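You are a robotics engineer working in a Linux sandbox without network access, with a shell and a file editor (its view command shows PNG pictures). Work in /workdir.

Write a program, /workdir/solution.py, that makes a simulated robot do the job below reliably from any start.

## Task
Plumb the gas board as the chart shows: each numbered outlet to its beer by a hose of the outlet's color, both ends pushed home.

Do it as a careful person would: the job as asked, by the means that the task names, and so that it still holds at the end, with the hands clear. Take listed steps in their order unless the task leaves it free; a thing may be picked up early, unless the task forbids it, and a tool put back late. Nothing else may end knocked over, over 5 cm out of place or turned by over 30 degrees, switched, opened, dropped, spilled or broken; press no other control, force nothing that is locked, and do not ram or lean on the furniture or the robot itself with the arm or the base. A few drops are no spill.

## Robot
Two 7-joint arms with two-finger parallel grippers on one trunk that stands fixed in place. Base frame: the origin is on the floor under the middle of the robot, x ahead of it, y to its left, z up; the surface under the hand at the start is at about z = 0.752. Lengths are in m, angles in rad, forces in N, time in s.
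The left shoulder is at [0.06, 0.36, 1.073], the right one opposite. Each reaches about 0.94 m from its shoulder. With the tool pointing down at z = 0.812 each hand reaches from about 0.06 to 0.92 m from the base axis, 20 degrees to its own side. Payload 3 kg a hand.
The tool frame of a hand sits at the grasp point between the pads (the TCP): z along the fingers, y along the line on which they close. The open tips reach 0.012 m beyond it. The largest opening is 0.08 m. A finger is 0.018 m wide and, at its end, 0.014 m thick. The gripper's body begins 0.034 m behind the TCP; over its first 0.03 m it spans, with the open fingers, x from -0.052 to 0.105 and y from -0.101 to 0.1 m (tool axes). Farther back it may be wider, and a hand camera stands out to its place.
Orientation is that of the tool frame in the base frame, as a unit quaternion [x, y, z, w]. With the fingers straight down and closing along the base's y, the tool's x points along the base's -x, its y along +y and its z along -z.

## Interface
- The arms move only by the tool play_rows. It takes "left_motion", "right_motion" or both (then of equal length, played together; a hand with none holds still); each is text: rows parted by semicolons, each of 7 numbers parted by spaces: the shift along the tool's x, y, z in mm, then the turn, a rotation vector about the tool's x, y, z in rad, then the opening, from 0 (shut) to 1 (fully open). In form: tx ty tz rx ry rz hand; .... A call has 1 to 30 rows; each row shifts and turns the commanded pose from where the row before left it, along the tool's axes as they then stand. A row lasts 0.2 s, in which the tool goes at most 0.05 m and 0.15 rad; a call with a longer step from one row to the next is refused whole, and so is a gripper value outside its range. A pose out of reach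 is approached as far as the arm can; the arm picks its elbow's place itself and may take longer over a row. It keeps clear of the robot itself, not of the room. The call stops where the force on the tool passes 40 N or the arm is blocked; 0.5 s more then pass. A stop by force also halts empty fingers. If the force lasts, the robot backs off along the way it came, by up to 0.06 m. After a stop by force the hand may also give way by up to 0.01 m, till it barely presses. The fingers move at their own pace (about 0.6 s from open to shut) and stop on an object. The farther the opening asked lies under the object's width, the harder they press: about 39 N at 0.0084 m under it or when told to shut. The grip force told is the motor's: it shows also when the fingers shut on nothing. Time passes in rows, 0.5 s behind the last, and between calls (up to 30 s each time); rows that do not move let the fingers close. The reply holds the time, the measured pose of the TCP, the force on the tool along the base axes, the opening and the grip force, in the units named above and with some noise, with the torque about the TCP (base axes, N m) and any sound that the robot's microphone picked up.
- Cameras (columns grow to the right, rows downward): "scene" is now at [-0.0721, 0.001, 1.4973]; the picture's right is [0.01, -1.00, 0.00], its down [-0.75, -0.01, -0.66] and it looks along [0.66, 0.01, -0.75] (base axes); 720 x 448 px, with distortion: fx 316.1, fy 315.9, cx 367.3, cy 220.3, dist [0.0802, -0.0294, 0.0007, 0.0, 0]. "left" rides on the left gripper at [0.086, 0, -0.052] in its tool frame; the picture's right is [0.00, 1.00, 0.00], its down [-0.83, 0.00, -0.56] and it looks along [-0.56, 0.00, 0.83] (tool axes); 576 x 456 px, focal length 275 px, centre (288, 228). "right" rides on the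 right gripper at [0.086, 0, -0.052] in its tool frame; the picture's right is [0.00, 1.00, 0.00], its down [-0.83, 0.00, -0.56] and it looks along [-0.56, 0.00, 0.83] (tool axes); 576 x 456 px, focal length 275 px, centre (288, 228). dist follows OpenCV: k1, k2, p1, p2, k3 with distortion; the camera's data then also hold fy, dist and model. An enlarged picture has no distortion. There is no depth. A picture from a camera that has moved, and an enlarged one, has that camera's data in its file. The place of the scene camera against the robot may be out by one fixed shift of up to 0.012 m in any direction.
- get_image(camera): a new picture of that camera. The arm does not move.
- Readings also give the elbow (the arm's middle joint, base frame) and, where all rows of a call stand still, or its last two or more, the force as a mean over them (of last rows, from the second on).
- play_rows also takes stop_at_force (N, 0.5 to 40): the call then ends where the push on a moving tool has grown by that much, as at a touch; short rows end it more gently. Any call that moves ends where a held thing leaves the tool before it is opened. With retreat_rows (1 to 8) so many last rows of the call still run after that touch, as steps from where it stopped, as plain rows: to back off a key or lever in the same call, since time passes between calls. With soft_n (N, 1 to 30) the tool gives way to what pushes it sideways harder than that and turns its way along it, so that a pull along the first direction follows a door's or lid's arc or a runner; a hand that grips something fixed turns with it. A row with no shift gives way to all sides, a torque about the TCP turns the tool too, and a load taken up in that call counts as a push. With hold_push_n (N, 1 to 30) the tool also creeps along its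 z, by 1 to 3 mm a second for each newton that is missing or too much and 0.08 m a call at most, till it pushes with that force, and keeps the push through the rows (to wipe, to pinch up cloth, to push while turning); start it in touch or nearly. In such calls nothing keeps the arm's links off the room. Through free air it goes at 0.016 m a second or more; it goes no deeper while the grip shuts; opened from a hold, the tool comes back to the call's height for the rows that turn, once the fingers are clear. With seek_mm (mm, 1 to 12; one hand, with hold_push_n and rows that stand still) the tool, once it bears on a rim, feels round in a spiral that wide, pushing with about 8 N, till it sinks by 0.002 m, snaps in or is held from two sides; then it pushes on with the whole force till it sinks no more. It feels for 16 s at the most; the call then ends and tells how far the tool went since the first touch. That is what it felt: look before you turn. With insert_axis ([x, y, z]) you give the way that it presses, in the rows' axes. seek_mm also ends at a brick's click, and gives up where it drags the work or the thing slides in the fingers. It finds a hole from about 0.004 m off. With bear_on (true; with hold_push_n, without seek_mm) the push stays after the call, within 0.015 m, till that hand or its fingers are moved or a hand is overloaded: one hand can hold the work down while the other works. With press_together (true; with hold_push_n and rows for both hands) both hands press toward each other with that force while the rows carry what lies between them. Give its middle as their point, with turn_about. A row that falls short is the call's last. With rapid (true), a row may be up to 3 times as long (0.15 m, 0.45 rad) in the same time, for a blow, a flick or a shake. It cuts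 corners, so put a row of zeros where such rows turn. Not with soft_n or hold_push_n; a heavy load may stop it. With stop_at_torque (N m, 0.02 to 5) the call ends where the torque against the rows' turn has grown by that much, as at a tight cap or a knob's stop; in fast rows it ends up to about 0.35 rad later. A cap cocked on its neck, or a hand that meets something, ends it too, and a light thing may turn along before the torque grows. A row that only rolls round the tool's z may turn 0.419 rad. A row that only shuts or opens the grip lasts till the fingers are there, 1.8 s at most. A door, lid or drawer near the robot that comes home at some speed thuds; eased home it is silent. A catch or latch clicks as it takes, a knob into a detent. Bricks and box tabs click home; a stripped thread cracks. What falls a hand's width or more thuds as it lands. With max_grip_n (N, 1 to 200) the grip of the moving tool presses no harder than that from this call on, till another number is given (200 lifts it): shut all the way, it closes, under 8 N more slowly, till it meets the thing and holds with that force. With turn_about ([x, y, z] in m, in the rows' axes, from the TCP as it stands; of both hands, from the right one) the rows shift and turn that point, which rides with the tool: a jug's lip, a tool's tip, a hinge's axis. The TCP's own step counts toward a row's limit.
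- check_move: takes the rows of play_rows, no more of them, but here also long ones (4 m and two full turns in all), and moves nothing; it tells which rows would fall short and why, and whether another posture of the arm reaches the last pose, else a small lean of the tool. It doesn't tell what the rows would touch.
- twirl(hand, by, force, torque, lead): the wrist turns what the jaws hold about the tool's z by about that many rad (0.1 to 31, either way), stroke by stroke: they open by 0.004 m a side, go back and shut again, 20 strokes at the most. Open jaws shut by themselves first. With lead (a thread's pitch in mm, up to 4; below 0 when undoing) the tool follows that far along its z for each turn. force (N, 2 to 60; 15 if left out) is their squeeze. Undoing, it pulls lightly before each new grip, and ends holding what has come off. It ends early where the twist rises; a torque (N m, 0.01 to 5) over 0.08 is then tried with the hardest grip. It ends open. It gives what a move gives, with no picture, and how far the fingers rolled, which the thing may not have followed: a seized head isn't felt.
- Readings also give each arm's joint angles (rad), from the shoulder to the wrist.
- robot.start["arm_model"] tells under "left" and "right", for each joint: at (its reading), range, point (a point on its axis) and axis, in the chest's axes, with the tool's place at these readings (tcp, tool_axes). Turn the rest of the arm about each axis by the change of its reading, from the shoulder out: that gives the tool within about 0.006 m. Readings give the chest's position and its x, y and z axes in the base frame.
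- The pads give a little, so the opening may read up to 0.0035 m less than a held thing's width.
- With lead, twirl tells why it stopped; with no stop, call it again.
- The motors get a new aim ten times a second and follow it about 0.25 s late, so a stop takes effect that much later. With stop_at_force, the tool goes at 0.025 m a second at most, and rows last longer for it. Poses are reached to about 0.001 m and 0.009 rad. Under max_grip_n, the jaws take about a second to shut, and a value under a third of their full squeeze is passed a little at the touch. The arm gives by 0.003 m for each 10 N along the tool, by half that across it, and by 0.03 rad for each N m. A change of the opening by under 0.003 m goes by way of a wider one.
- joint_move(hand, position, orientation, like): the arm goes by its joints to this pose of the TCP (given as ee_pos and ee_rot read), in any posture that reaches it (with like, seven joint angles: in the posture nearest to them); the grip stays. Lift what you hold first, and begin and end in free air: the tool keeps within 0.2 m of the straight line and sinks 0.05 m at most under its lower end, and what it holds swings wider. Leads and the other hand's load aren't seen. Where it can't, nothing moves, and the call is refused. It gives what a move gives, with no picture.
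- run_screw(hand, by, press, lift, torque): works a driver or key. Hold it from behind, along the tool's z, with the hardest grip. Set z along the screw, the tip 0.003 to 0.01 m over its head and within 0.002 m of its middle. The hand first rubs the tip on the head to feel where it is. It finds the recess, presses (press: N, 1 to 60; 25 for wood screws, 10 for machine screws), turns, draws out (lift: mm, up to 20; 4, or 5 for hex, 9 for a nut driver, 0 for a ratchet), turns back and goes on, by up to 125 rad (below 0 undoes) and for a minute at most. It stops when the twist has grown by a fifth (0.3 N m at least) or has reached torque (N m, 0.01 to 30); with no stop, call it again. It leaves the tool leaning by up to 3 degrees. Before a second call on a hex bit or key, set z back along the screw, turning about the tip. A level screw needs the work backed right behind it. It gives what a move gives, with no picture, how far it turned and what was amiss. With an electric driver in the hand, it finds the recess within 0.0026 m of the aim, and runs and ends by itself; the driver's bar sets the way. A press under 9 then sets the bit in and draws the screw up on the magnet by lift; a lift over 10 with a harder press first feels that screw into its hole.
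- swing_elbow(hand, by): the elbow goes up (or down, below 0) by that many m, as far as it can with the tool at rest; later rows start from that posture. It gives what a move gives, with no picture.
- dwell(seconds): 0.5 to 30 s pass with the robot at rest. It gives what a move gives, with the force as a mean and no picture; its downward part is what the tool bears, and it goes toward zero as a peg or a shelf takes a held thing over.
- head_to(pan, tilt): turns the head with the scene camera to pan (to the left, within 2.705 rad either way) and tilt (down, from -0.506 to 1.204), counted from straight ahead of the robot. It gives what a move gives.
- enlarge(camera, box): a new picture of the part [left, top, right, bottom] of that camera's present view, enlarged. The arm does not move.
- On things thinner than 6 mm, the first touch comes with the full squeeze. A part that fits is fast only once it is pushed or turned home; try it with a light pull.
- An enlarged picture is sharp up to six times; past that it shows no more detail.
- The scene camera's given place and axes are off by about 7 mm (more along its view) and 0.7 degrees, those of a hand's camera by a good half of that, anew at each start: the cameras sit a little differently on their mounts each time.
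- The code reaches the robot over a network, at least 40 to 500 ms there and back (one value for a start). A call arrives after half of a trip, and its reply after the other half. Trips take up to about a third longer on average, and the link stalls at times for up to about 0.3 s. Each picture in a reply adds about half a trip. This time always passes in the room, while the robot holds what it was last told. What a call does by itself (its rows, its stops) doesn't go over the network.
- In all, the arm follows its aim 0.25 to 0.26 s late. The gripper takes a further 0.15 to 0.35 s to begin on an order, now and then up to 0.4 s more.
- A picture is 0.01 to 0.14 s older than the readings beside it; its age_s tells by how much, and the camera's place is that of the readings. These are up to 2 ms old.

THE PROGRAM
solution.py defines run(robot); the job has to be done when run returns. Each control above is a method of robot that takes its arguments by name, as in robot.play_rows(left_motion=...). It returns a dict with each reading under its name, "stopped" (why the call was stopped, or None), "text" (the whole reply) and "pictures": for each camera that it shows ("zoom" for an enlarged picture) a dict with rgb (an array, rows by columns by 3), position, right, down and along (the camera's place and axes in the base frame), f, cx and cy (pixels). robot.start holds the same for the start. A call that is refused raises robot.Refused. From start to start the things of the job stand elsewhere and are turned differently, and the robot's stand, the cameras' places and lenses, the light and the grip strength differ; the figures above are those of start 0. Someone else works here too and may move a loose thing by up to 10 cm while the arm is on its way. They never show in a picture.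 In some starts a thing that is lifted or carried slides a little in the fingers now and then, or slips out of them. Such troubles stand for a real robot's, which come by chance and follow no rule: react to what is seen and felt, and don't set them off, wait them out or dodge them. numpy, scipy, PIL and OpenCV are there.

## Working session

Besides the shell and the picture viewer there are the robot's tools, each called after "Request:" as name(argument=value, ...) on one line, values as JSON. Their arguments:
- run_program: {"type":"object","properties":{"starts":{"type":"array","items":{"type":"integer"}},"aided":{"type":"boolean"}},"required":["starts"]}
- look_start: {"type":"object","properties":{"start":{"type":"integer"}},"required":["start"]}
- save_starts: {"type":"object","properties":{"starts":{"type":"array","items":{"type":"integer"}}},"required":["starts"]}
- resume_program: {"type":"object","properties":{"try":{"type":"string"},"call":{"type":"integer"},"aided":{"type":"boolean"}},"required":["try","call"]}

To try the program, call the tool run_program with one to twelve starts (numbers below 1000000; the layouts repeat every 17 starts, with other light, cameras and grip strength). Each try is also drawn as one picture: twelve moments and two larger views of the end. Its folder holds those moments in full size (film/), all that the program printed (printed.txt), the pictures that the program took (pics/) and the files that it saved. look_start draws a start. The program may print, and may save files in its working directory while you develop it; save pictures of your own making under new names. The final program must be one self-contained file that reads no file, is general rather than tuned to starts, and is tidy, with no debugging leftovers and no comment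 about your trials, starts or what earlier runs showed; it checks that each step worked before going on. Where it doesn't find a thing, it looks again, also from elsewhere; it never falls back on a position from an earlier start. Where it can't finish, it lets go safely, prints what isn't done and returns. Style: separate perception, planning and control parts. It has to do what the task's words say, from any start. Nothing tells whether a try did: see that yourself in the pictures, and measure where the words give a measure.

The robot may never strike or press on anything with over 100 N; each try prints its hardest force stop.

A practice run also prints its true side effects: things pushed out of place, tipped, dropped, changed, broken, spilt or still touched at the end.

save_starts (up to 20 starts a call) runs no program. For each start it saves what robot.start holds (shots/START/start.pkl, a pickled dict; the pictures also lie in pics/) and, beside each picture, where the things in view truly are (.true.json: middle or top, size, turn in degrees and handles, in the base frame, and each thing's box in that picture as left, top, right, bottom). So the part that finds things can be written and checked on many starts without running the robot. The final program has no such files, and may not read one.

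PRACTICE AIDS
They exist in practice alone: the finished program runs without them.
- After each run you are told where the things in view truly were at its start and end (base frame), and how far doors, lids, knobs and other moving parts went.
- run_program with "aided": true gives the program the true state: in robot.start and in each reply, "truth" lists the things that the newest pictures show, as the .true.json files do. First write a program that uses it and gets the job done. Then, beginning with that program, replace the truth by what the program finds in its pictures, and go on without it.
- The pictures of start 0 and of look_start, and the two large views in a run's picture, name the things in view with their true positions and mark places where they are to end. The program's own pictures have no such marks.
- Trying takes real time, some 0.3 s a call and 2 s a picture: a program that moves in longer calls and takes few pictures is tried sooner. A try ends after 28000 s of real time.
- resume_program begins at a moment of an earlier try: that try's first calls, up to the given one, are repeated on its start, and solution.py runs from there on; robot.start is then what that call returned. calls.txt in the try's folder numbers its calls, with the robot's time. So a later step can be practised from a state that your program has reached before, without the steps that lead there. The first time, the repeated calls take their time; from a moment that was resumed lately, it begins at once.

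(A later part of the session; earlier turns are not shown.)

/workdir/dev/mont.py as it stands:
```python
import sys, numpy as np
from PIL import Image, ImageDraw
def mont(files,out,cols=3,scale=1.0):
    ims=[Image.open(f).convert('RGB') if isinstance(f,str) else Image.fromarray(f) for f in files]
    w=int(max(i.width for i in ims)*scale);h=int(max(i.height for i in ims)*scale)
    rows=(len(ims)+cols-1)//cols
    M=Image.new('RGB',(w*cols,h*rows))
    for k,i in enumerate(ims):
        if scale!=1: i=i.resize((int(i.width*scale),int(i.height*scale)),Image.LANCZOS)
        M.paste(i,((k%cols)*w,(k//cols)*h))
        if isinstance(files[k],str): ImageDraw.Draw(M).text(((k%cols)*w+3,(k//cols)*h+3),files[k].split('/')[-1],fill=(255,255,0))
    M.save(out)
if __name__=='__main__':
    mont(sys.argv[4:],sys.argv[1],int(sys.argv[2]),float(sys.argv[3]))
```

```bash
cd /workdir; cat solution.py; cat dev/kin.py
```

```text
import sys; sys.path.insert(0,'/workdir/dev')
from aid import *
PARK={'left':tool_down([0.36,0.54,1.05],0),'right':tool_down([0.36,-0.56,1.05],0)}
def box(v0,pts):
    uv=v0.project(pts); return [*uv.min(0),*uv.max(0)]
def park(b,h):
    b.reading=b.robot.joint_move(hand=h,position=list(PARK[h].p),orientation=list(Rotation.from_matrix(PARK[h].R).as_quat()),like=b.like[h]); say(b,h,'park')
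def setup(b):
    b.move({h:[PARK[h]] for h in HANDS})
    b.like={h:b.reading[h+'_joint angles'] for h in HANDS}; print(b.like)
    print(b.robot.check_move(left_motion=as_rows([PARK['left'],tool_down([0.7,0.3,0.9],0),tool_down([1.2,0.3,0.9],1)],0.08)))
    print(b.robot.check_move(left_motion=as_rows([PARK['left'],tool_down([0.7,0.3,0.9],0)],0.08)))
    b.reading=b.robot.head_to(pan=0,tilt=0.75)
    b.v0=View(b.robot.get_image(camera='scene')['pictures']['scene'])
    rough={'scene':find_board(b.look('scene',[120,60,600,360]))}; board=rough['scene']
    V={'scene':[b.look('scene',box(b.v0,board.apply([[x,y,0.05] for x in(-.16,.16) for y in (-.2,.2)])))]}
    b.robot.tag='chart'; b.look('scene',box(b.v0,board.apply([[0.2,y,z] for z in(0,.36) for y in (-.33,.33)])))
    b.robot.tag='cal'
    for h,s in zip(HANDS,SIDE):
        g=looking_at(board.apply([0.06,s*0.05,BAR_TOP]),0.36,-s*0.2,0)
        b.move({h:[g]},rest=1); V[h]=[b.look(h)]; board=rough[h]=find_board(V[h][0])
        for k,(y,d,hd,pt,rl) in enumerate([(0.15,0.20,55,8,0),(0.12,0.26,-70,15,0),(0.15,0.20,-80,5,-25)]):
            g=tool_down(np.zeros(3),s*rad(hd),rad(pt),s*rad(rl)); g=g.shifted(board.apply([0,s*y,BAR_TOP])-(g@CAMERA).apply([0,0,d]))
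            b.move({h:[g]},rest=1); print('cal',g.p,g.R[:,2]); V[h].append(b.look(h))
        b.move({h:[b.pose(h).shifted(0.1*UP),PARK[h]]})
    board,err,n=calibrate(V,rough); b.mount_error=err; b.v0.pose=b.v0.told.nudged(err['scene'])
    print('board',board.p,heading_of(board.R[:,0]),n,err,{k:v.p for k,v in rough.items()})
    return board
def survey(b,board,s):
    b.robot.tag='survey'
    v=b.look('scene',box(b.v0,board.apply([[x,y,0.0] for x in(-.24,.28) for y in (s*.18,s*.5)])))
    plane=board.nudged([0,0,BODY_FLAT-PLATE_THICKNESS,0,0,0]); grid=Grid([-.22,min(s*.18,s*.5)],[.28,max(s*.18,s*.5)],0.002)
    P=[fit_plug([v],c,g,spread_of(np.eye(3)[:2]*0.003,0.1,0,0.2),(0.0007,)) for c in COLOURS for g in guess_plugs(v,plane,grid,c,10)]
    return [p for p in P if p.score>0.7]
def upright(pose):
    x=pose.R[:,0]; y=unit(np.cross(UP,x)); return Pose(pose.p,np.column_stack([x,y,np.cross(x,y)]))
def pick(b,h,plug,s):
    GRIP=tool_down([-0.002,0,0.0068],np.pi,rad(12))
    g=upright(plug.pose)@GRIP; b.grip[h]=0.034
    side=g.R[:,1]*-np.sign(g.R[0,1])
    b.move({h:[Pose(np.array([0.5,g.p[1],1.0]),g.R),g.shifted(UP*0.10+0.07*side)]},rest=1); say(b,h,'above')
    b.robot.tag='above'; V=[b.look(h)]
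    b.move({h:[g.shifted(UP*0.045)]},rest=1); b.robot.tag='near'; V.append(b.look(h))
    p=fit_plug(V,plug.colour,plug.pose,spread_of(np.eye(3)*0.003,0.3,0.1,0.1)); print('  lying',p.score,vs_truth(b,p.pose))
    p.pose.p[2]=max(p.pose.p[2],0.7478)
    g=upright(p.pose)@GRIP
    b.settle(h,g.shifted(UP*0.02))
    b.move({h:[g]},stop_at_force=6); b.set_grip(h,0); say(b,h,'grip')
    return b.pose(h).inverse()@upright(p.pose)
def in_hand(b,h,held,colour,tag):
    b.robot.tag=tag; v=b.look(h,[188,270,388,430]); T=b.pose(h)
    sp=spread_of(np.diag([0.002,0.0003,0.002])@T.R.T,0.4,0.08,0.01)
    x=unit(held.R[:,0]*[1,0,1]); y=np.array([0,-1.,0]); held=Pose(held.p*[1,0,1],np.column_stack([x,y,np.cross(x,y)]))
    p=fit_plug([v],colour,T@held,sp,(0.0006,0.0002)); new=T.inverse()@p.pose
    print('  inhand',tag,'%.2f'%p.score,np.round(new.p*1000,1),'pitch %.1f'%np.degrees(np.arcsin(new.R[2,0])),'was',np.round(held.p*1000,1),'%.1f'%np.degrees(np.arcsin(held.R[2,0])),vs_truth(b,p.pose))
    x=unit(new.R[:,0]*[1,0,1]); return Pose(new.p*[1,0,1],np.column_stack([x,y,np.cross(x,y)]))
def facing_tool(p,x,d):
    z=unit(d-x*(d@x)); return Pose(p,np.column_stack([x,np.cross(z,x),z]))
def take(b,o,s,colour,N):
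    d=level(s*rad(70)); b.grip[o]=0.06
    g=facing_tool(N-0.13*d,-UP,d); side=g.R[:,1]*-np.sign(g.R[0,1])
    b.move({o:[tool_down(g.p-0.1*d+0.03*UP,s*rad(70),-0.6),g.shifted(0.05*side)]},rest=1); say(b,o,'face')
    b.robot.tag='hang'; V=[b.look(o)]; b.robot.tag='hang_scene'; b.look('scene',box(b.v0,N+np.array([[0,-.3,0.4],[0,.3,-0.15]])))
    b.move({o:[g.shifted(-0.04*side)]},rest=1); b.robot.tag='hang'; V.append(b.look(o))
    plane=Pose(N,np.column_stack([UP,np.cross(-d,UP),-d])); G=guess_plugs(V[1],plane,Grid([-.1,-.13],[.12,.13],0.002),colour,5)
    P=[]
    for q in G:
        ray=unit(q.p-V[1].pose.p)
        p=fit_plug(V[1:],colour,q,spread_of([ray*0.02,*np.eye(3)*0.002],0.4,0.3,0.15),(0.0008,))
        p=fit_plug(V,colour,p.pose,spread_of([ray*0.01,*np.eye(3)*0.001],0.4,0.15,0.1)); P.append(p); print('  hanging %.2f'%p.score,p.pose.p-N,p.pose.R[:,0],vs_truth(b,p.pose))
    p=max(P,key=lambda p:p.score)
    g=facing_tool(p.pose.apply([-0.002,0,0]),p.pose.R[:,0],d)
    b.move({o:[g.nudged([0,0,-0.09,0,0,0]),g.nudged([0,0,-0.045,0,0,0])]},rest=1); b.robot.tag='hang_near'; V.append(b.look(o))
    p=fit_plug(V[1:],colour,p.pose,spread_of(np.eye(3)*0.002,0.3,0.1,0.1)); print('  hanging %.2f'%p.score,p.pose.p-N,p.pose.R[:,0],vs_truth(b,p.pose))
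    g=facing_tool(p.pose.apply([-0.002,0,0]),p.pose.R[:,0],d)
    b.grip[o]=0.04; b.settle(o,g); b.robot.tag='hang_in'; b.look(o); print('  before',vs_truth(b,p.pose))
    b.set_grip(o,0); say(b,o,'grip')
    return Pose(np.array([0.002,0,0]),np.diag([1.,-1,-1]))
def socket(board,bar,k,depth):
    f=board@Pose(np.array([SOCKET_X[k],SIDE[bar]*(SOCKET_Y-TIP_X+depth),SOCKET_Z]),turn(UP*SIDE[bar]*np.pi/2))
    return f@Pose(np.zeros(3),turn([SIDE[bar]*-rad(10 if k<2 else 0),0,0]))
def insert(b,h,board,bar,k,held,colour):
    held=in_hand(b,h,held,colour,'hover'); G=held.inverse(); mouth=socket(board,bar,k,0); ax=mouth.R[:,0]
    def tip(w): d=mouth.local((b.pose(h)@held).apply([TIP_X,0,0]))-[TIP_X,0,0]; print('  ',w,'tip',np.round(d*1000,1),'F',b.force(h),b.reading.get('heard',''),'op',b.opening(h)); return d[0]
    b.move({h:[socket(board,bar,k,-0.006)@G]}); b.settle(h,socket(board,bar,k,-0.003)@G); tip('pre')
    b.move({h:[socket(board,bar,k,0.024)@G]},stop_at_force=20); d=tip('push')
    if d<0.008:
        b.hold_still(h,2,hold_push_n=20,seek_mm=4,insert_axis=[float(v) for v in held.R[:,0]]); tip('seek')
    b.step(h,ax*0.012,stop_at_force=20); tip('again')
    b.hold_still(h,2); b.step(h,b.force(h)/2200,2); tip('relax')
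    b.step(h,-ax*0.003,3); tip('pull')
    b.step(h,ax*0.003); b.set_grip(h,0.027)
    b.step(h,UP*0.035); b.robot.tag='home'; b.look(h); print('   home',vs_truth(b,socket(board,bar,k,0.015)))
def run(robot):
    b=Body(Rec(robot)); b.board=None
    try: job(b)
    finally: pickle.dump(dict(log=b.robot.log,err=b.mount_error,board=b.board),open('D.pkl','wb'))
def job(b):
    board=b.board=setup(b)
    todo=[((0,2),'red'),((1,0),'red'),((3,3),'red'),((2,5),'red'),((4,1),'blue'),((5,4),'blue')]
    for bar in (0,1,0,1,0,1):
        s=SIDE[bar]; h=HANDS[bar]; o=HANDS[1-bar]
        plug=min(survey(b,board,s),key=lambda p:p.pose.p[0]); colour=plug.colour
        pair=[p for p in todo if p[1]==colour][0]; todo.remove(pair); pair=pair[0]; print('==',pair,colour,plug.pose.p,vs_truth(b,plug.pose))
        held=pick(b,h,plug,s); g=b.pose(h)
        top=board@Pose(np.array([-0.06,s*0.06,0.40]),turn(UP*s*np.pi/2))
        mid=Pose(np.array([0.55,(g.p[1]+top.p[1])/2,1.1]),turn(UP*np.pi))
        b.move({h:[g.shifted([min(0,0.72-g.p[0]),0,0.27]),mid@held.inverse(),top@held.inverse()]}); say(b,h,'top')
        held=in_hand(b,h,held,colour,'held')
        held2=take(b,o,s,colour,top.apply([-0.075,0,-0.18])); held2=in_hand(b,o,held2,colour,'held')
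        hover=socket(board,bar,pair[bar],-0.012).shifted(UP*0.025)
        wait=Pose(hover.p+[0,-s*0.19,0.08],turn(UP*-s*np.pi/2)@turn([0,rad(25),0]))
        b.move({h:[hover.shifted(UP*0.2)@held.inverse(),hover@held.inverse()],o:[Pose(wait.p+UP*0.08,wait.R)@held2.inverse()]*1}) if 0 else None
        b.move({h:[hover.shifted(UP*0.16)@held.inverse()],o:[wait.shifted(UP*0.08)@held2.inverse()]}); say(b,h,'spread'); say(b,o,'spread')
        b.move({h:[hover@held.inverse()],o:[wait@held2.inverse()]}); say(b,h,'low'); say(b,o,'low')
        b.robot.tag='both'; b.look('scene',box(b.v0,board.apply([[0,-.4,0.5],[-0.2,.4,0]])))
        insert(b,h,board,bar,pair[bar],held,colour)
        b.move({h:[b.pose(h).shifted([-0.05,s*0.05,0.12]),tool_down([0.45,s*0.4,1.05],-s*0.8)]})
        b.move({o:[socket(board,1-bar,pair[1-bar],-0.012).shifted(UP*z)@held2.inverse() for z in (0.06,0.025)]})
        insert(b,o,board,1-bar,pair[1-bar],held2,colour)
        b.move({o:[b.pose(o).shifted([-0.05,-s*0.05,0.12]),tool_down([0.45,-s*0.4,1.05],s*0.8)]})
        park(b,h); park(b,o)
    b.robot.tag='end'; b.look('scene',box(b.v0,board.apply([[x,y,0.05] for x in(-.16,.16) for y in (-.2,.2)])))
import sys,pickle; sys.path.insert(0,'/workdir/dev')
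from core import *
np.set_printoptions(precision=2,suppress=True,linewidth=200)
rad=np.radians
S=pickle.load(open('/workdir/shots/0/start.pkl','rb')); M=S['arm_model']; CH=np.array([0,0,1.073])
class Arm:
    def __init__(s,h):
        m=M[h]; s.at=np.array(m['at']); s.range=np.array(m['range']); s.pt=np.array(m['point'])+CH; s.ax=unit(m['axis']); s.tool=Pose(np.array(m['tcp'])+CH,Rotation.from_matrix(np.array(m['tool_axes']).T).as_matrix())
    def fk(s,q):
        Rs=turn(s.ax*(q-s.at)[:,None]); T=Pose(np.zeros(3),np.eye(3)); P=[];A=[]
        for R,p,a in zip(Rs,s.pt,s.ax):
            P.append(T.apply(p));A.append(T.R@a); T=T@Pose(p-R@p,R)
        T=T@s.tool; P=np.array(P);A=np.array(A)
        return T,np.vstack([np.cross(A,T.p-P).T,A.T]),P
    def track(s,q,g,lam=0.01,it=6,w=1.0,qn=None,k=0):
        for _ in range(it):
            T,J,_=s.fk(q); e=np.r_[g.p-T.p,Rotation.from_matrix(g.R@T.R.T).as_rotvec()]
            Jp=J.T@np.linalg.inv(J@J.T+lam**2*np.eye(6)); dq=Jp@e
            if k: dq=dq+k*(np.eye(7)-Jp@J)@(qn-q)
            q=np.clip(q+dq*min(1,0.3/abs(dq).max()),*s.range.T)
        return q,gap(s.fk(q)[0],g)
    def path(s,q,goals,**k):
        Q=[]
        for g in glide(s.fk(q)[0],goals,0.02,0.06):
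            q,e=s.track(q,g,it=2,**k); Q.append(q)
        q,e=s.track(q,goals[-1]); return q,e,np.array(Q)
    def margin(s,Q): Q=np.atleast_2d(Q); return np.minimum(Q-s.range[:,0],s.range[:,1]-Q).min(0)
ARM={h:Arm(h) for h in HANDS}
def facing_tool(p,x,d):
    z=unit(d-x*(d@x)); return Pose(p,np.column_stack([x,np.cross(z,x),z]))
if __name__=='__main__':
    N=np.array([0.55,0.0695+0.06-0.075,0.972]); d=level(rad(70)); g=facing_tool(N-0.13*d,-UP,d); side=g.R[:,1]*-np.sign(g.R[0,1])
    q0=np.array([0.113,-0.705,-0.661,2.658,-0.454,1.121,-0.211])
    print(ARM['right'].fk(q0)[0].p)
    print(ARM['right'].path(q0,[tool_down(g.p-0.1*d+0.03*UP,rad(70),-0.6),g.shifted(0.05*side)])[:2],'true [ 2.02 -1.72 -1.92  2.75 -0.36 -0.43 -1.6 ]')
    q0=np.array(S['left_joint angles']); print(ARM['left'].path(q0,[tool_down([0.36,0.54,1.05],0)])[:2],'true about [-0.223, -0.632, -0.3, 2.705, -0.202, 1.056, -0.368]')
```

```bash
cd /workdir; cat dev/p2_view.py
```

```text
# ----------------------------------------------------------------------------------------------
# Perception: pictures
# ----------------------------------------------------------------------------------------------

class View:
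    """A picture without distortion, and the pose of its camera (right, down, along)."""

    def __init__(self, picture, mount_error=None):
        self.rgb = picture["rgb"]
        axes = np.array([picture[k] for k in ("right", "down", "along")], float).T
        self.told = Pose(np.array(picture["position"], float),
                         Rotation.from_matrix(axes).as_matrix())
        self.pose = self.told if mount_error is None else self.told.nudged(mount_error)
        self.f = picture["f"]
        self.centre = np.array([picture["cx"], picture["cy"]]) - 0.5

    def project(self, points, pose=None):
        q = (pose or self.pose).local(points)
        return self.centre + self.f * q[..., :2] / np.maximum(q[..., 2:], 1e-3)

    def rays(self, pixels):
        q = (np.asarray(pixels, float) - self.centre) / self.f
        return unit(np.concatenate([q, np.ones_like(q[..., :1])], -1) @ self.pose.R.T)

    def at_height(self, pixels, z):
        d = self.rays(pixels)
        return self.pose.p + d * ((z - self.pose.p[2]) / d[..., 2:])

    def shows(self, pixels, margin=0):
        h, w = self.rgb.shape[:2]
        u, v = pixels[..., 0], pixels[..., 1]
        return (u >= margin) & (u <= w - 1 - margin) & (v >= margin) & (v <= h - 1 - margin)

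    def sample(self, points, image=None):
        """The picture (or a map made from it) at a 2-d array of points in the room."""
        uv = self.project(points).astype(np.float32)
        return cv2.remap(self.rgb if image is None else image, uv[..., 0], uv[..., 1],
                         cv2.INTER_LINEAR, borderMode=cv2.BORDER_CONSTANT)

    def around(self, point, radius, step):
        """The part of the picture about a point, scaled so that a pixel there spans a step."""
        part, size = copy.copy(self), int(2 * radius / step)
        part.f = self.pose.local(point)[2] / step
        scale = part.f / self.f
        shift = size / 2 - scale * self.project(point)
        part.centre = scale * self.centre + shift
        smooth = self.rgb if scale > 0.7 else cv2.blur(self.rgb, (int(0.5 / scale) * 2 + 1,) * 2)
        part.rgb = cv2.warpAffine(smooth, np.column_stack([scale * np.eye(2), shift]), (size, size),
                                  borderMode=cv2.BORDER_REPLICATE)
        return part


class Grid:
    """A level grid over the table: rows along x, columns along y."""

    def __init__(self, low, high, step):
        self.low, self.step = np.asarray(low, float)[:2], step
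        self.axes = [np.arange(a, b, step) for a, b in zip(low[:2], high[:2])]

    def points(self, z):
        x, y = np.meshgrid(*self.axes, indexing="ij")
        return np.stack([x, y, np.full_like(x, z)], -1)

    def place(self, cell):
        return self.low + self.step * np.asarray(cell, float)


def ramp(x, low, high):
    return np.clip((x - low) / (high - low), 0, 1).astype(np.float32)


def hose_colours(rgb):
    """How red and how blue each pixel is, from 0 to 1."""
    r, g, b = np.moveaxis(rgb.astype(np.float32), -1, 0) + 8
    return {"red": ramp((r - g) / r, 0.40, 0.60) * ramp((g - b) / (abs(r - b) + 1), 0.40, 0.25),
            "blue": ramp((b - r) / b, 0.25, 0.50)}


def box_mean(image, step, x, y, half_x, half_y):
    """At each cell of a grid's image, the mean over a box whose middle lies x, y from the cell."""
    size = [2 * round(half / step - 0.5) + 1 for half in (half_y, half_x)]
    return np.roll(cv2.blur(image, size), (-round(x / step), -round(y / step)), (0, 1))


# ----------------------------------------------------------------------------------------------
# Perception: the board, and the cameras' true places
# ----------------------------------------------------------------------------------------------

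def label_strength(rgb, bar):
    """High on a bar's labels (coloured for outlets, white for beers) and low around them."""
    c = rgb.astype(np.float32) + 10
    if bar == BEERS:
        return np.sqrt(c.min(-1) / 255)
    yellow = np.clip(np.minimum(c[..., 0], c[..., 1]) - c[..., 2], 0, None)
    return (abs(c[..., 0] - c[..., 2]) - yellow) / c.max(-1)


def label_borders(strength, step, bar, band):
    """For a label about each cell, the fall in strength across each of its four borders."""
    hx, hy = LABEL_HALF[bar]
    borders = []
    for sx, sy in ((1, 0), (-1, 0), (0, 1), (0, -1)):
        size = (band if sx else hx - 0.003, band if sy else hy - 0.003)
        inner, outer = (box_mean(strength, step, sx * (hx + d), sy * (hy + d), *size)
                        for d in (-band, band))
        borders.append(inner - outer)
    return borders


def find_board(view):
    """The board's rough frame by its two rows of labels, or None."""
    grid = Grid((-0.45, -0.7), (0.45, 0.7), 0.003)
    best, board = 0.2, None
    for heading in np.radians(np.arange(-40, 41, 2.5)):
        frame = Pose(np.array([0.7, 0.0, PLATE_Z]), turn(UP * heading))
        top, score = view.sample(frame.apply(grid.points(BAR_TOP))), 0
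        for bar in (OUTLETS, BEERS):
            borders = label_borders(label_strength(top, bar), grid.step, bar, 0.003)
            label = np.mean(borders, 0) + np.minimum(borders[0], borders[1])
            label = np.sqrt(np.clip(cv2.dilate(label, np.ones((3, 3))), 0, 0.3))
            for x in SOCKET_X:
                offset = (-round(x / grid.step), -round(LABEL_Y[bar] / grid.step))
                score = score + np.roll(label, offset, (0, 1)) / 12
        score = cv2.blur(score, (3, 3))
        cell = np.unravel_index(score.argmax(), score.shape)
        if score[cell] > best:
            best, board = score[cell], frame.nudged([*grid.place(cell), 0, 0, 0, 0])
    return board


def peak(values):
    """Where a row of values is highest, to a fraction of a step; None if at either end."""
    k = int(np.argmax(values))
    if k in (0, len(values) - 1):
        return None
    before, top, after = values[k - 1:k + 2]
    return k + (before - after) / min(2 * (before + after - 2 * top), -1e-9)


def label_marks(view, board, reach):
    """The labels whose four borders show, as (middle in the board's frame, pixel)."""
    marks, step, near = [], 0.0005, 5
    for bar, (hx, hy) in enumerate(LABEL_HALF):
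        rim = np.array([hx, hy]) + reach + 0.008
        grid = Grid([SOCKET_X[-1], LABEL_Y[bar]] - rim, [SOCKET_X[0], LABEL_Y[bar]] + rim, step)
        strength = label_strength(view.sample(board.apply(grid.points(BAR_TOP))), bar)
        borders = label_borders(strength, step, bar, 0.001)
        whole, n = np.sum(borders, 0), int(reach / step)
        cells = np.round(([[x, LABEL_Y[bar]] for x in SOCKET_X] - grid.low) / step).astype(int)
        row = sum(whole[i - n:i + n + 1, j - n:j + n + 1] for i, j in cells)
        cells += np.array(np.unravel_index(row.argmax(), row.shape)) - n
        for x, (i, j) in zip(SOCKET_X, cells):
            across = [b[i - near:i + near + 1, j] for b in borders[:2]]
            across += [b[i, j - near:j + near + 1] for b in borders[2:]]
            peaks = [peak(values) for values in across]
            if None in peaks or min(values.max() for values in across) < 0.04:
                continue
            peaks = np.reshape(peaks, (2, 2)) - near
            if np.ptp(peaks, axis=1).max() * step < 0.002:
                seen = np.append(grid.place((i, j) + peaks.mean(1)), BAR_TOP)
                marks.append(([x, LABEL_Y[bar], BAR_TOP], view.project(board.apply(seen))))
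    return marks


def calibrate(views, rough):
    """Fit the board's frame and each camera's mount error to the labels in all views.

    rough holds the board as each camera has it. Returns the frame, the errors, and for each
    camera how many marks agree with the fit.
    """
    cameras = list(views)
    spread = np.array([[0.01] * 3 + [0.012] * 3 if camera == "scene" else [0.004] * 3 + [0.007] * 3
                       for camera in cameras])

    def unpack(x):
        return Pose(x[:3], turn(UP * x[3])), dict(zip(cameras, x[4:].reshape(-1, 6)))

    def misses(x, found):
        frame, errors = unpack(x)
        return [view.project(frame.apply(points), view.told.nudged(errors[camera])) - pixels
                for camera, view, points, pixels in found]

    def residuals(x, found):
        priors = np.append(x[4:] / spread.ravel(), (x[2] - PLATE_Z) / 0.0005)
        return np.concatenate([miss.ravel() for miss in misses(x, found)] + [0.25 * priors])

    x = np.concatenate([rough["left"].p, [heading_of(rough["left"].R[:, 0])], np.zeros(spread.size)])
    for reach, loss, scale in ((0.02, "soft_l1", 2.0), (0.008, "cauchy", 0.7), (0.002, "cauchy", 0.4)):
        found = []
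        for camera in cameras:
            for view in views[camera]:
                view.pose = view.told.nudged(unpack(x)[1][camera])
                marks = label_marks(view, rough[camera], reach)
                if marks:
                    found.append((camera, view, *map(np.array, zip(*marks))))
        x = least_squares(residuals, x, args=(found,), loss=loss, f_scale=scale, x_scale=1e-3).x
        rough = dict.fromkeys(cameras, unpack(x)[0])
    agreeing = dict.fromkeys(cameras, 0)
    for (camera, *_), miss in zip(found, misses(x, found)):
        agreeing[camera] += int((np.linalg.norm(miss, axis=1) < 1.0).sum())
    return *unpack(x), agreeing
```

```bash
cd /workdir; cat dev/p3_plug.py; cat dev/aid.py dev/show.py
```

```text
# ----------------------------------------------------------------------------------------------
# Perception: plugs
# ----------------------------------------------------------------------------------------------

COLOURS = ("red", "blue")
ALONG = np.array([1.0, 0.0, 0.0])
HEX_CORNERS, HEX_FACES = (turn(np.outer(np.radians(np.arange(first, 360, 60)), ALONG))[:, :, 1]
                          for first in (0, 30))


@dataclass
class Plug:
    pose: Pose
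    colour: str
    score: float


def part_maps(rgb, colour):
    """How much each pixel looks like hose of this colour, like a plug's body and like brass."""
    r, g, b = np.moveaxis(rgb.astype(np.float32), -1, 0) + 10
    top = np.maximum(r, b)
    body = ramp(abs(r - b) / top, 0.42, 0.22) * ramp(top, 170, 100)
    body = np.maximum(body, ramp(top, 45, 28))
    brass = ramp((g - b) / g, 0.35, 0.65) * ramp(g / r, 0.62, 0.72) * ramp(r, 32, 55)
    return np.dstack([hose_colours(rgb)[colour], body, brass])


def soften(image):
    return cv2.blur(cv2.blur(image, (3, 3)), (3, 3))


def edge_map(rgb):
    """The colour gradient's tensor (xx, xy, yy), with dark parts weighted up."""
    dy, dx = np.gradient(soften(4 * np.sqrt(rgb.astype(np.float32) + 4)), axis=(0, 1))
    return np.dstack([np.einsum("ijk,ijk->ij", a, b) for a, b in ((dx, dx), (dx, dy), (dy, dy))])


def values_at(image, pixels):
    pixels = pixels.astype(np.float32)
    return cv2.remap(image, pixels[..., 0], pixels[..., 1], cv2.INTER_LINEAR)


class PlugSights:
    """Many poses of a plug as one view sees them. Vectors are in each plug's own frame."""

    def __init__(self, view, centres, axes):
        self.view, self.centres, self.axes = view, centres, axes
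        self.sight = unit(np.einsum("nji,nj->ni", axes, view.pose.p - centres))
        self.toward = unit(self.sight * [0, 1, 1])
        self.side = np.cross(ALONG, self.toward)
        self.ahead = np.cross(self.sight, self.side)
        # The nearest points where the body is seen to meet the boot and the stem.
        surface = BODY_FLAT / (self.toward @ HEX_FACES.T).max(1, keepdims=True)
        from_front = self.sight[:, :1] > 0
        self.heel = np.where(from_front, surface, BOOT_RADIUS) * self.toward - BODY_HALF * ALONG
        self.neck = np.where(from_front, STEM_RADIUS, surface) * self.toward + BODY_HALF * ALONG

    def pixels(self, points):
        return self.view.project(points @ self.axes.transpose(0, 2, 1) + self.centres[:, None])

    def edges(self):
        """The plug's edges (pose, edge, end, xyz) and how plainly each shows."""
        shown = ramp(self.sight @ HEX_FACES.T, 0.02, 0.15)
        front, back = (ramp(sign * self.sight[:, :1], 0.05, 0.2) for sign in (1, -1))
        ring, half = BODY_RADIUS * HEX_CORNERS, BODY_HALF * ALONG
        rim = np.stack([ring, np.roll(ring, -1, 0)], 1)
        body = np.concatenate([np.stack([ring - half, ring + half], 1), rim + half, rim - half])
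        weights = [a + b - 1.4 * a * b for a, b in
                   ((shown, np.roll(shown, 1, 1)), (shown, front), (shown, back))]
        shoulder = (TIP_X - 0.002) * ALONG
        end = TIP_X * ALONG + 0.0026 * self.sight[:, :1] * -self.toward
        base = half + np.clip(-self.sight[:, :1], 0, 1) * 0.01 * ALONG
        stem = [(end - 0.0015 * self.side, end + 0.0015 * self.side)]
        stem += [(base + out, shoulder + out) for out in STEM_RADIUS * np.array([self.side, -self.side])]
        stem = np.moveaxis(np.array(stem), 2, 0)
        return (np.concatenate([np.broadcast_to(body, (len(stem), *body.shape)), stem], 1),
                np.concatenate(weights + [np.tile([4.0, 1.5, 1.5], (len(stem), 1))], 1))

    def edge_score(self, edge_image):
        edges, weights = self.edges()
        ends = self.pixels(edges.reshape(len(edges), -1, 3)).reshape(len(edges), -1, 2, 2)
        way = ends[:, :, 1] - ends[:, :, 0]
        tx, ty = np.moveaxis(unit(way), -1, 0)
        contrast = 0
        for t in (0.17, 0.5, 0.83):
            xx, xy, yy = np.moveaxis(values_at(edge_image, ends[:, :, 0] + t * way), -1, 0)
            across = np.sqrt(abs(xx * ty * ty - 2 * xy * tx * ty + yy * tx * tx))
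            along = np.sqrt(abs(xx + yy - across ** 2))
            contrast = contrast + (across - along) / (across + along + 2.5) / 3
        weights = weights * np.linalg.norm(way, axis=-1)
        return (contrast * weights).sum(1) / weights.sum(1)

    def spots(self, maps, origins, aheads, sides):
        """The three part maps, averaged over spots at these offsets from the origins."""
        points = [origin + a * self.ahead + s * self.side
                  for origin in origins for a in aheads for s in sides]
        return values_at(maps, self.pixels(np.stack(points, 1))).mean(1).T

    def part_score(self, maps):
        """Near 1 where boot, body and stem each show their colour, and nothing beside them does."""
        middle = [self.heel * (1 - t) + self.neck * t for t in (0.15, 0.5, 0.85)]
        boot = self.spots(maps, [self.heel], (-0.002, -0.005), (-0.0015, 0.0015))[0]
        hose, body, _ = self.spots(maps, middle, (0,), (-0.004, 0, 0.004))
        stem = self.spots(maps, [self.neck], (0.003, 0.008), (-0.002, 0.002))
        found = np.array([boot, body - hose, stem[2] - stem[0] - stem[1]])
        beside = (self.spots(maps, middle[1:2], (-0.005, 0.005), (-0.0125, 0.0125))[1]
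                  + self.spots(maps, [self.heel], (-0.005,), (-0.008, 0.008))[0])
        return 0.2 * (found.sum(0) + found[:2].min(0) + 1 - beside)

    def junction_score(self, maps, step):
        """How sharply the body's colour gives way to the boot's and to the stem's."""
        def rise(origin, way):
            outer, inner = (self.spots(maps, [origin], (sign * way,), (-0.0012, 0.0012)) for sign in (1, -1))
            return outer - inner

        return (rise(self.heel, -2 * step)[0] + rise(self.neck, 2 * step)[2]) / 2


def fit_plug(views, colour, start, spread, steps=(0.0008, 0.0004)):
    """The plug's pose near a start that best matches the views, searched from coarse to fine.

    The rows of spread are the shifts (base axes) and turns (the plug's own) to be tried.
    """
    random = np.random.default_rng(0)
    mean, scatter = np.zeros(len(spread)), np.eye(len(spread))

    def poses(amounts):
        change = amounts @ spread
        return start.p + change[:, :3], start.R @ turn(change[:, 3:])

    def scores(amounts):
        for part, maps, edge_image in parts:
            sights = PlugSights(part, *poses(amounts))
            yield (sights.edge_score(edge_image) + 0.5 * sights.part_score(maps)
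                   + 0.2 * sights.junction_score(maps, step))

    counts = (900, 400, 300, 200, 200, 200, 200)
    for step in steps:
        reach = 0.036 + 2 * np.linalg.norm(scatter.T @ spread[:, :3])
        parts = [view.around(poses(mean[None])[0][0], reach, step) for view in views]
        parts = [(part, soften(part_maps(part.rgb, colour)), edge_map(part.rgb)) for part in parts]
        for count in counts:
            tried = mean + random.standard_normal((count, len(mean))) @ scatter.T
            order = np.argsort(0.002 * (tried ** 2).sum(1) - sum(scores(tried)) / len(parts))
            gains = tried[order[:20]] - mean
            mean = mean + gains.mean(0)
            scatter = np.linalg.cholesky(gains.T @ gains / len(gains) + 0.1 * scatter @ scatter.T)
        counts = (200,) * 8
    centres, axes = poses(mean[None])
    return Plug(Pose(centres[0], axes[0]), colour, float(min(scores(mean[None]))[0]))


def spread_of(shifts, roll, pitch, yaw):
    """For fit_plug: these shifts, and turns of about these sizes."""
    rows = [[*shift, 0, 0, 0] for shift in shifts] + list(np.diag([0, 0, 0, roll, pitch, yaw]))
    return np.array([row for row in rows if np.any(row)], float)


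def guess_plugs(view, plane, grid, colour, most):
    """Rough poses, best first, of plugs that seem to lie in a plane's grid."""
    maps = cv2.blur(part_maps(view.rgb, colour), (3, 3))
    points = plane.apply(grid.points(0.0))
    hose, body, _ = np.moveaxis(view.sample(points, maps), -1, 0)
    boots = points[(hose > 0.4) & (ndimage.maximum_filter(body, int(0.016 / grid.step)) > 0.5)]
    if not len(boots):
        return []
    axes = plane.R @ turn(np.outer(np.radians(np.arange(0, 360, 12)), UP))
    centres = boots + 0.017 * axes[:, None, :, 0]
    scores = np.array([PlugSights(view, row, np.tile(R, (len(row), 1, 1))).part_score(maps)
                       for row, R in zip(centres, axes)])
    guesses = []
    while len(guesses) < most and scores.max() > 0.45:
        k, n = np.unravel_index(scores.argmax(), scores.shape)
        guesses.append(Pose(centres[k, n], axes[k]))
        scores[:, np.linalg.norm(boots - boots[n], axis=1) < 0.009] = 0
        scores[np.linalg.norm(centres - centres[k, n], axis=2) < 0.009] = 0
    return guesses
import sys,pickle,time,json; sys.path.insert(0,'/workdir/dev')
from core import *
np.set_printoptions(precision=4,suppress=True,linewidth=200)
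rad=np.radians
class Rec:
    """records pictures with their truth"""
    def __init__(s,robot): s.r=robot; s.start=robot.start; s.Refused=robot.Refused; s.log=[]; s.tag=''; s.last=robot.start
    def __getattr__(s,n):
        def f(**k):
            r=getattr(s.r,n)(**k)
            if n in('get_image','enlarge'):
                p=dict(list(r['pictures'].values())[0]); p['rgb']=cv2.imencode('.png',p['rgb'])[1]
                s.log.append(dict(tag=s.tag,camera=k['camera'],pic=p,truth=r.get('truth'),reading={a:b for a,b in s.last.items() if a[:4] in('left','righ','cloc')})); s.truth=r.get('truth')
            elif 'clock' in r:
                s.last=r
                for l in r['text'].split('\n'):
                    if 'reach' in l or 'short' in l: print('   !!',l[:200])
                if r.get('stopped'): print('   !! stop',r['stopped'][:110])
            return r
        return f
def true_plugs(truth):
    out=[]
    for t in truth or []:
        if 'plug' in t['name']:
            h=np.radians(t['yaw']+90); R=turn(UP*h)@turn([0,np.radians(90-t['tilt']),0])
            out.append((Pose(np.array(t['centre'])-0.0025*R[:,0],R),t['tilt']))
    return out
def vs_truth(b,pose):
    T=[t for t in (b.robot.truth or []) if 'plug' in t['name']]
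    if not T: return ''
    c=pose.apply([0.0025,0,0]); t=min(T,key=lambda t:np.linalg.norm(c-t['centre']))
    return f"err {np.round(1000*(c-t['centre']),1)} tilt {np.degrees(np.arccos(-pose.R[2,0])):.0f}/{t['tilt']}"
def say(b,h,what):
    r=b.reading
    print(f"[{r['clock']}] {what} {h}",'F',r[h+'_contact_force'],r.get(h+'_mean force',''),'op',r[h+'_opening'],r.get('heard',''),'q',np.round(r[h+'_joint angles'],2))
import sys,pickle; sys.path.insert(0,'/workdir/dev')
from core import *
from mont import mont
import __main__
__main__.Pose=Pose
def load(d):
    D=pickle.load(open(f'/workdir/runs/{d}/D.pkl','rb'))
    for e in D['log']:
        e['pic']['rgb']=cv2.imdecode(e['pic']['rgb'],1)
    return D
def label(im,t):
    im=np.ascontiguousarray(im).copy(); cv2.putText(im,t,(4,16),0,0.55,(255,255,0),1,cv2.LINE_AA); return im
def draw_plug(v,pose,im=None,col=(0,255,0)):
    im=np.ascontiguousarray(v.rgb).copy() if im is None else im
    e,w=PlugSights(v,pose.p[None],pose.R[None]).edges()
    for seg,ww in zip(e[0],w[0]):
        if ww>0.3:
            a,b=(v.project(pose.apply(seg))*16).round().astype(int)
            cv2.line(im,tuple(map(int,a)),tuple(map(int,b)),col,1,cv2.LINE_AA,4)
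    return im
def true_plugs(truth):
    out=[]
    for t in truth:
        if 'plug' in t['name']:
            h=np.radians(t['yaw']+90); R=turn(UP*h)@turn([0,np.radians(90-t['tilt']),0])
            out.append(Plug(Pose(np.array(t['centre'])-0.0025*R[:,0],R),t['name'].split()[0],t['tilt']))
    return out
if __name__=='__main__':
    D=load(sys.argv[1]); L=D['log']
    if len(sys.argv)==2:
        print([(i,e['tag'],e['camera']) for i,e in enumerate(L)])
    else:
        idx=[int(a) for a in sys.argv[4:]]
        mont([label(L[i]['pic']['rgb'],f"{i} {L[i]['tag']} {L[i]['camera']}") for i in idx],'/workdir/tmp/m.png',int(sys.argv[2]),float(sys.argv[3]))
```

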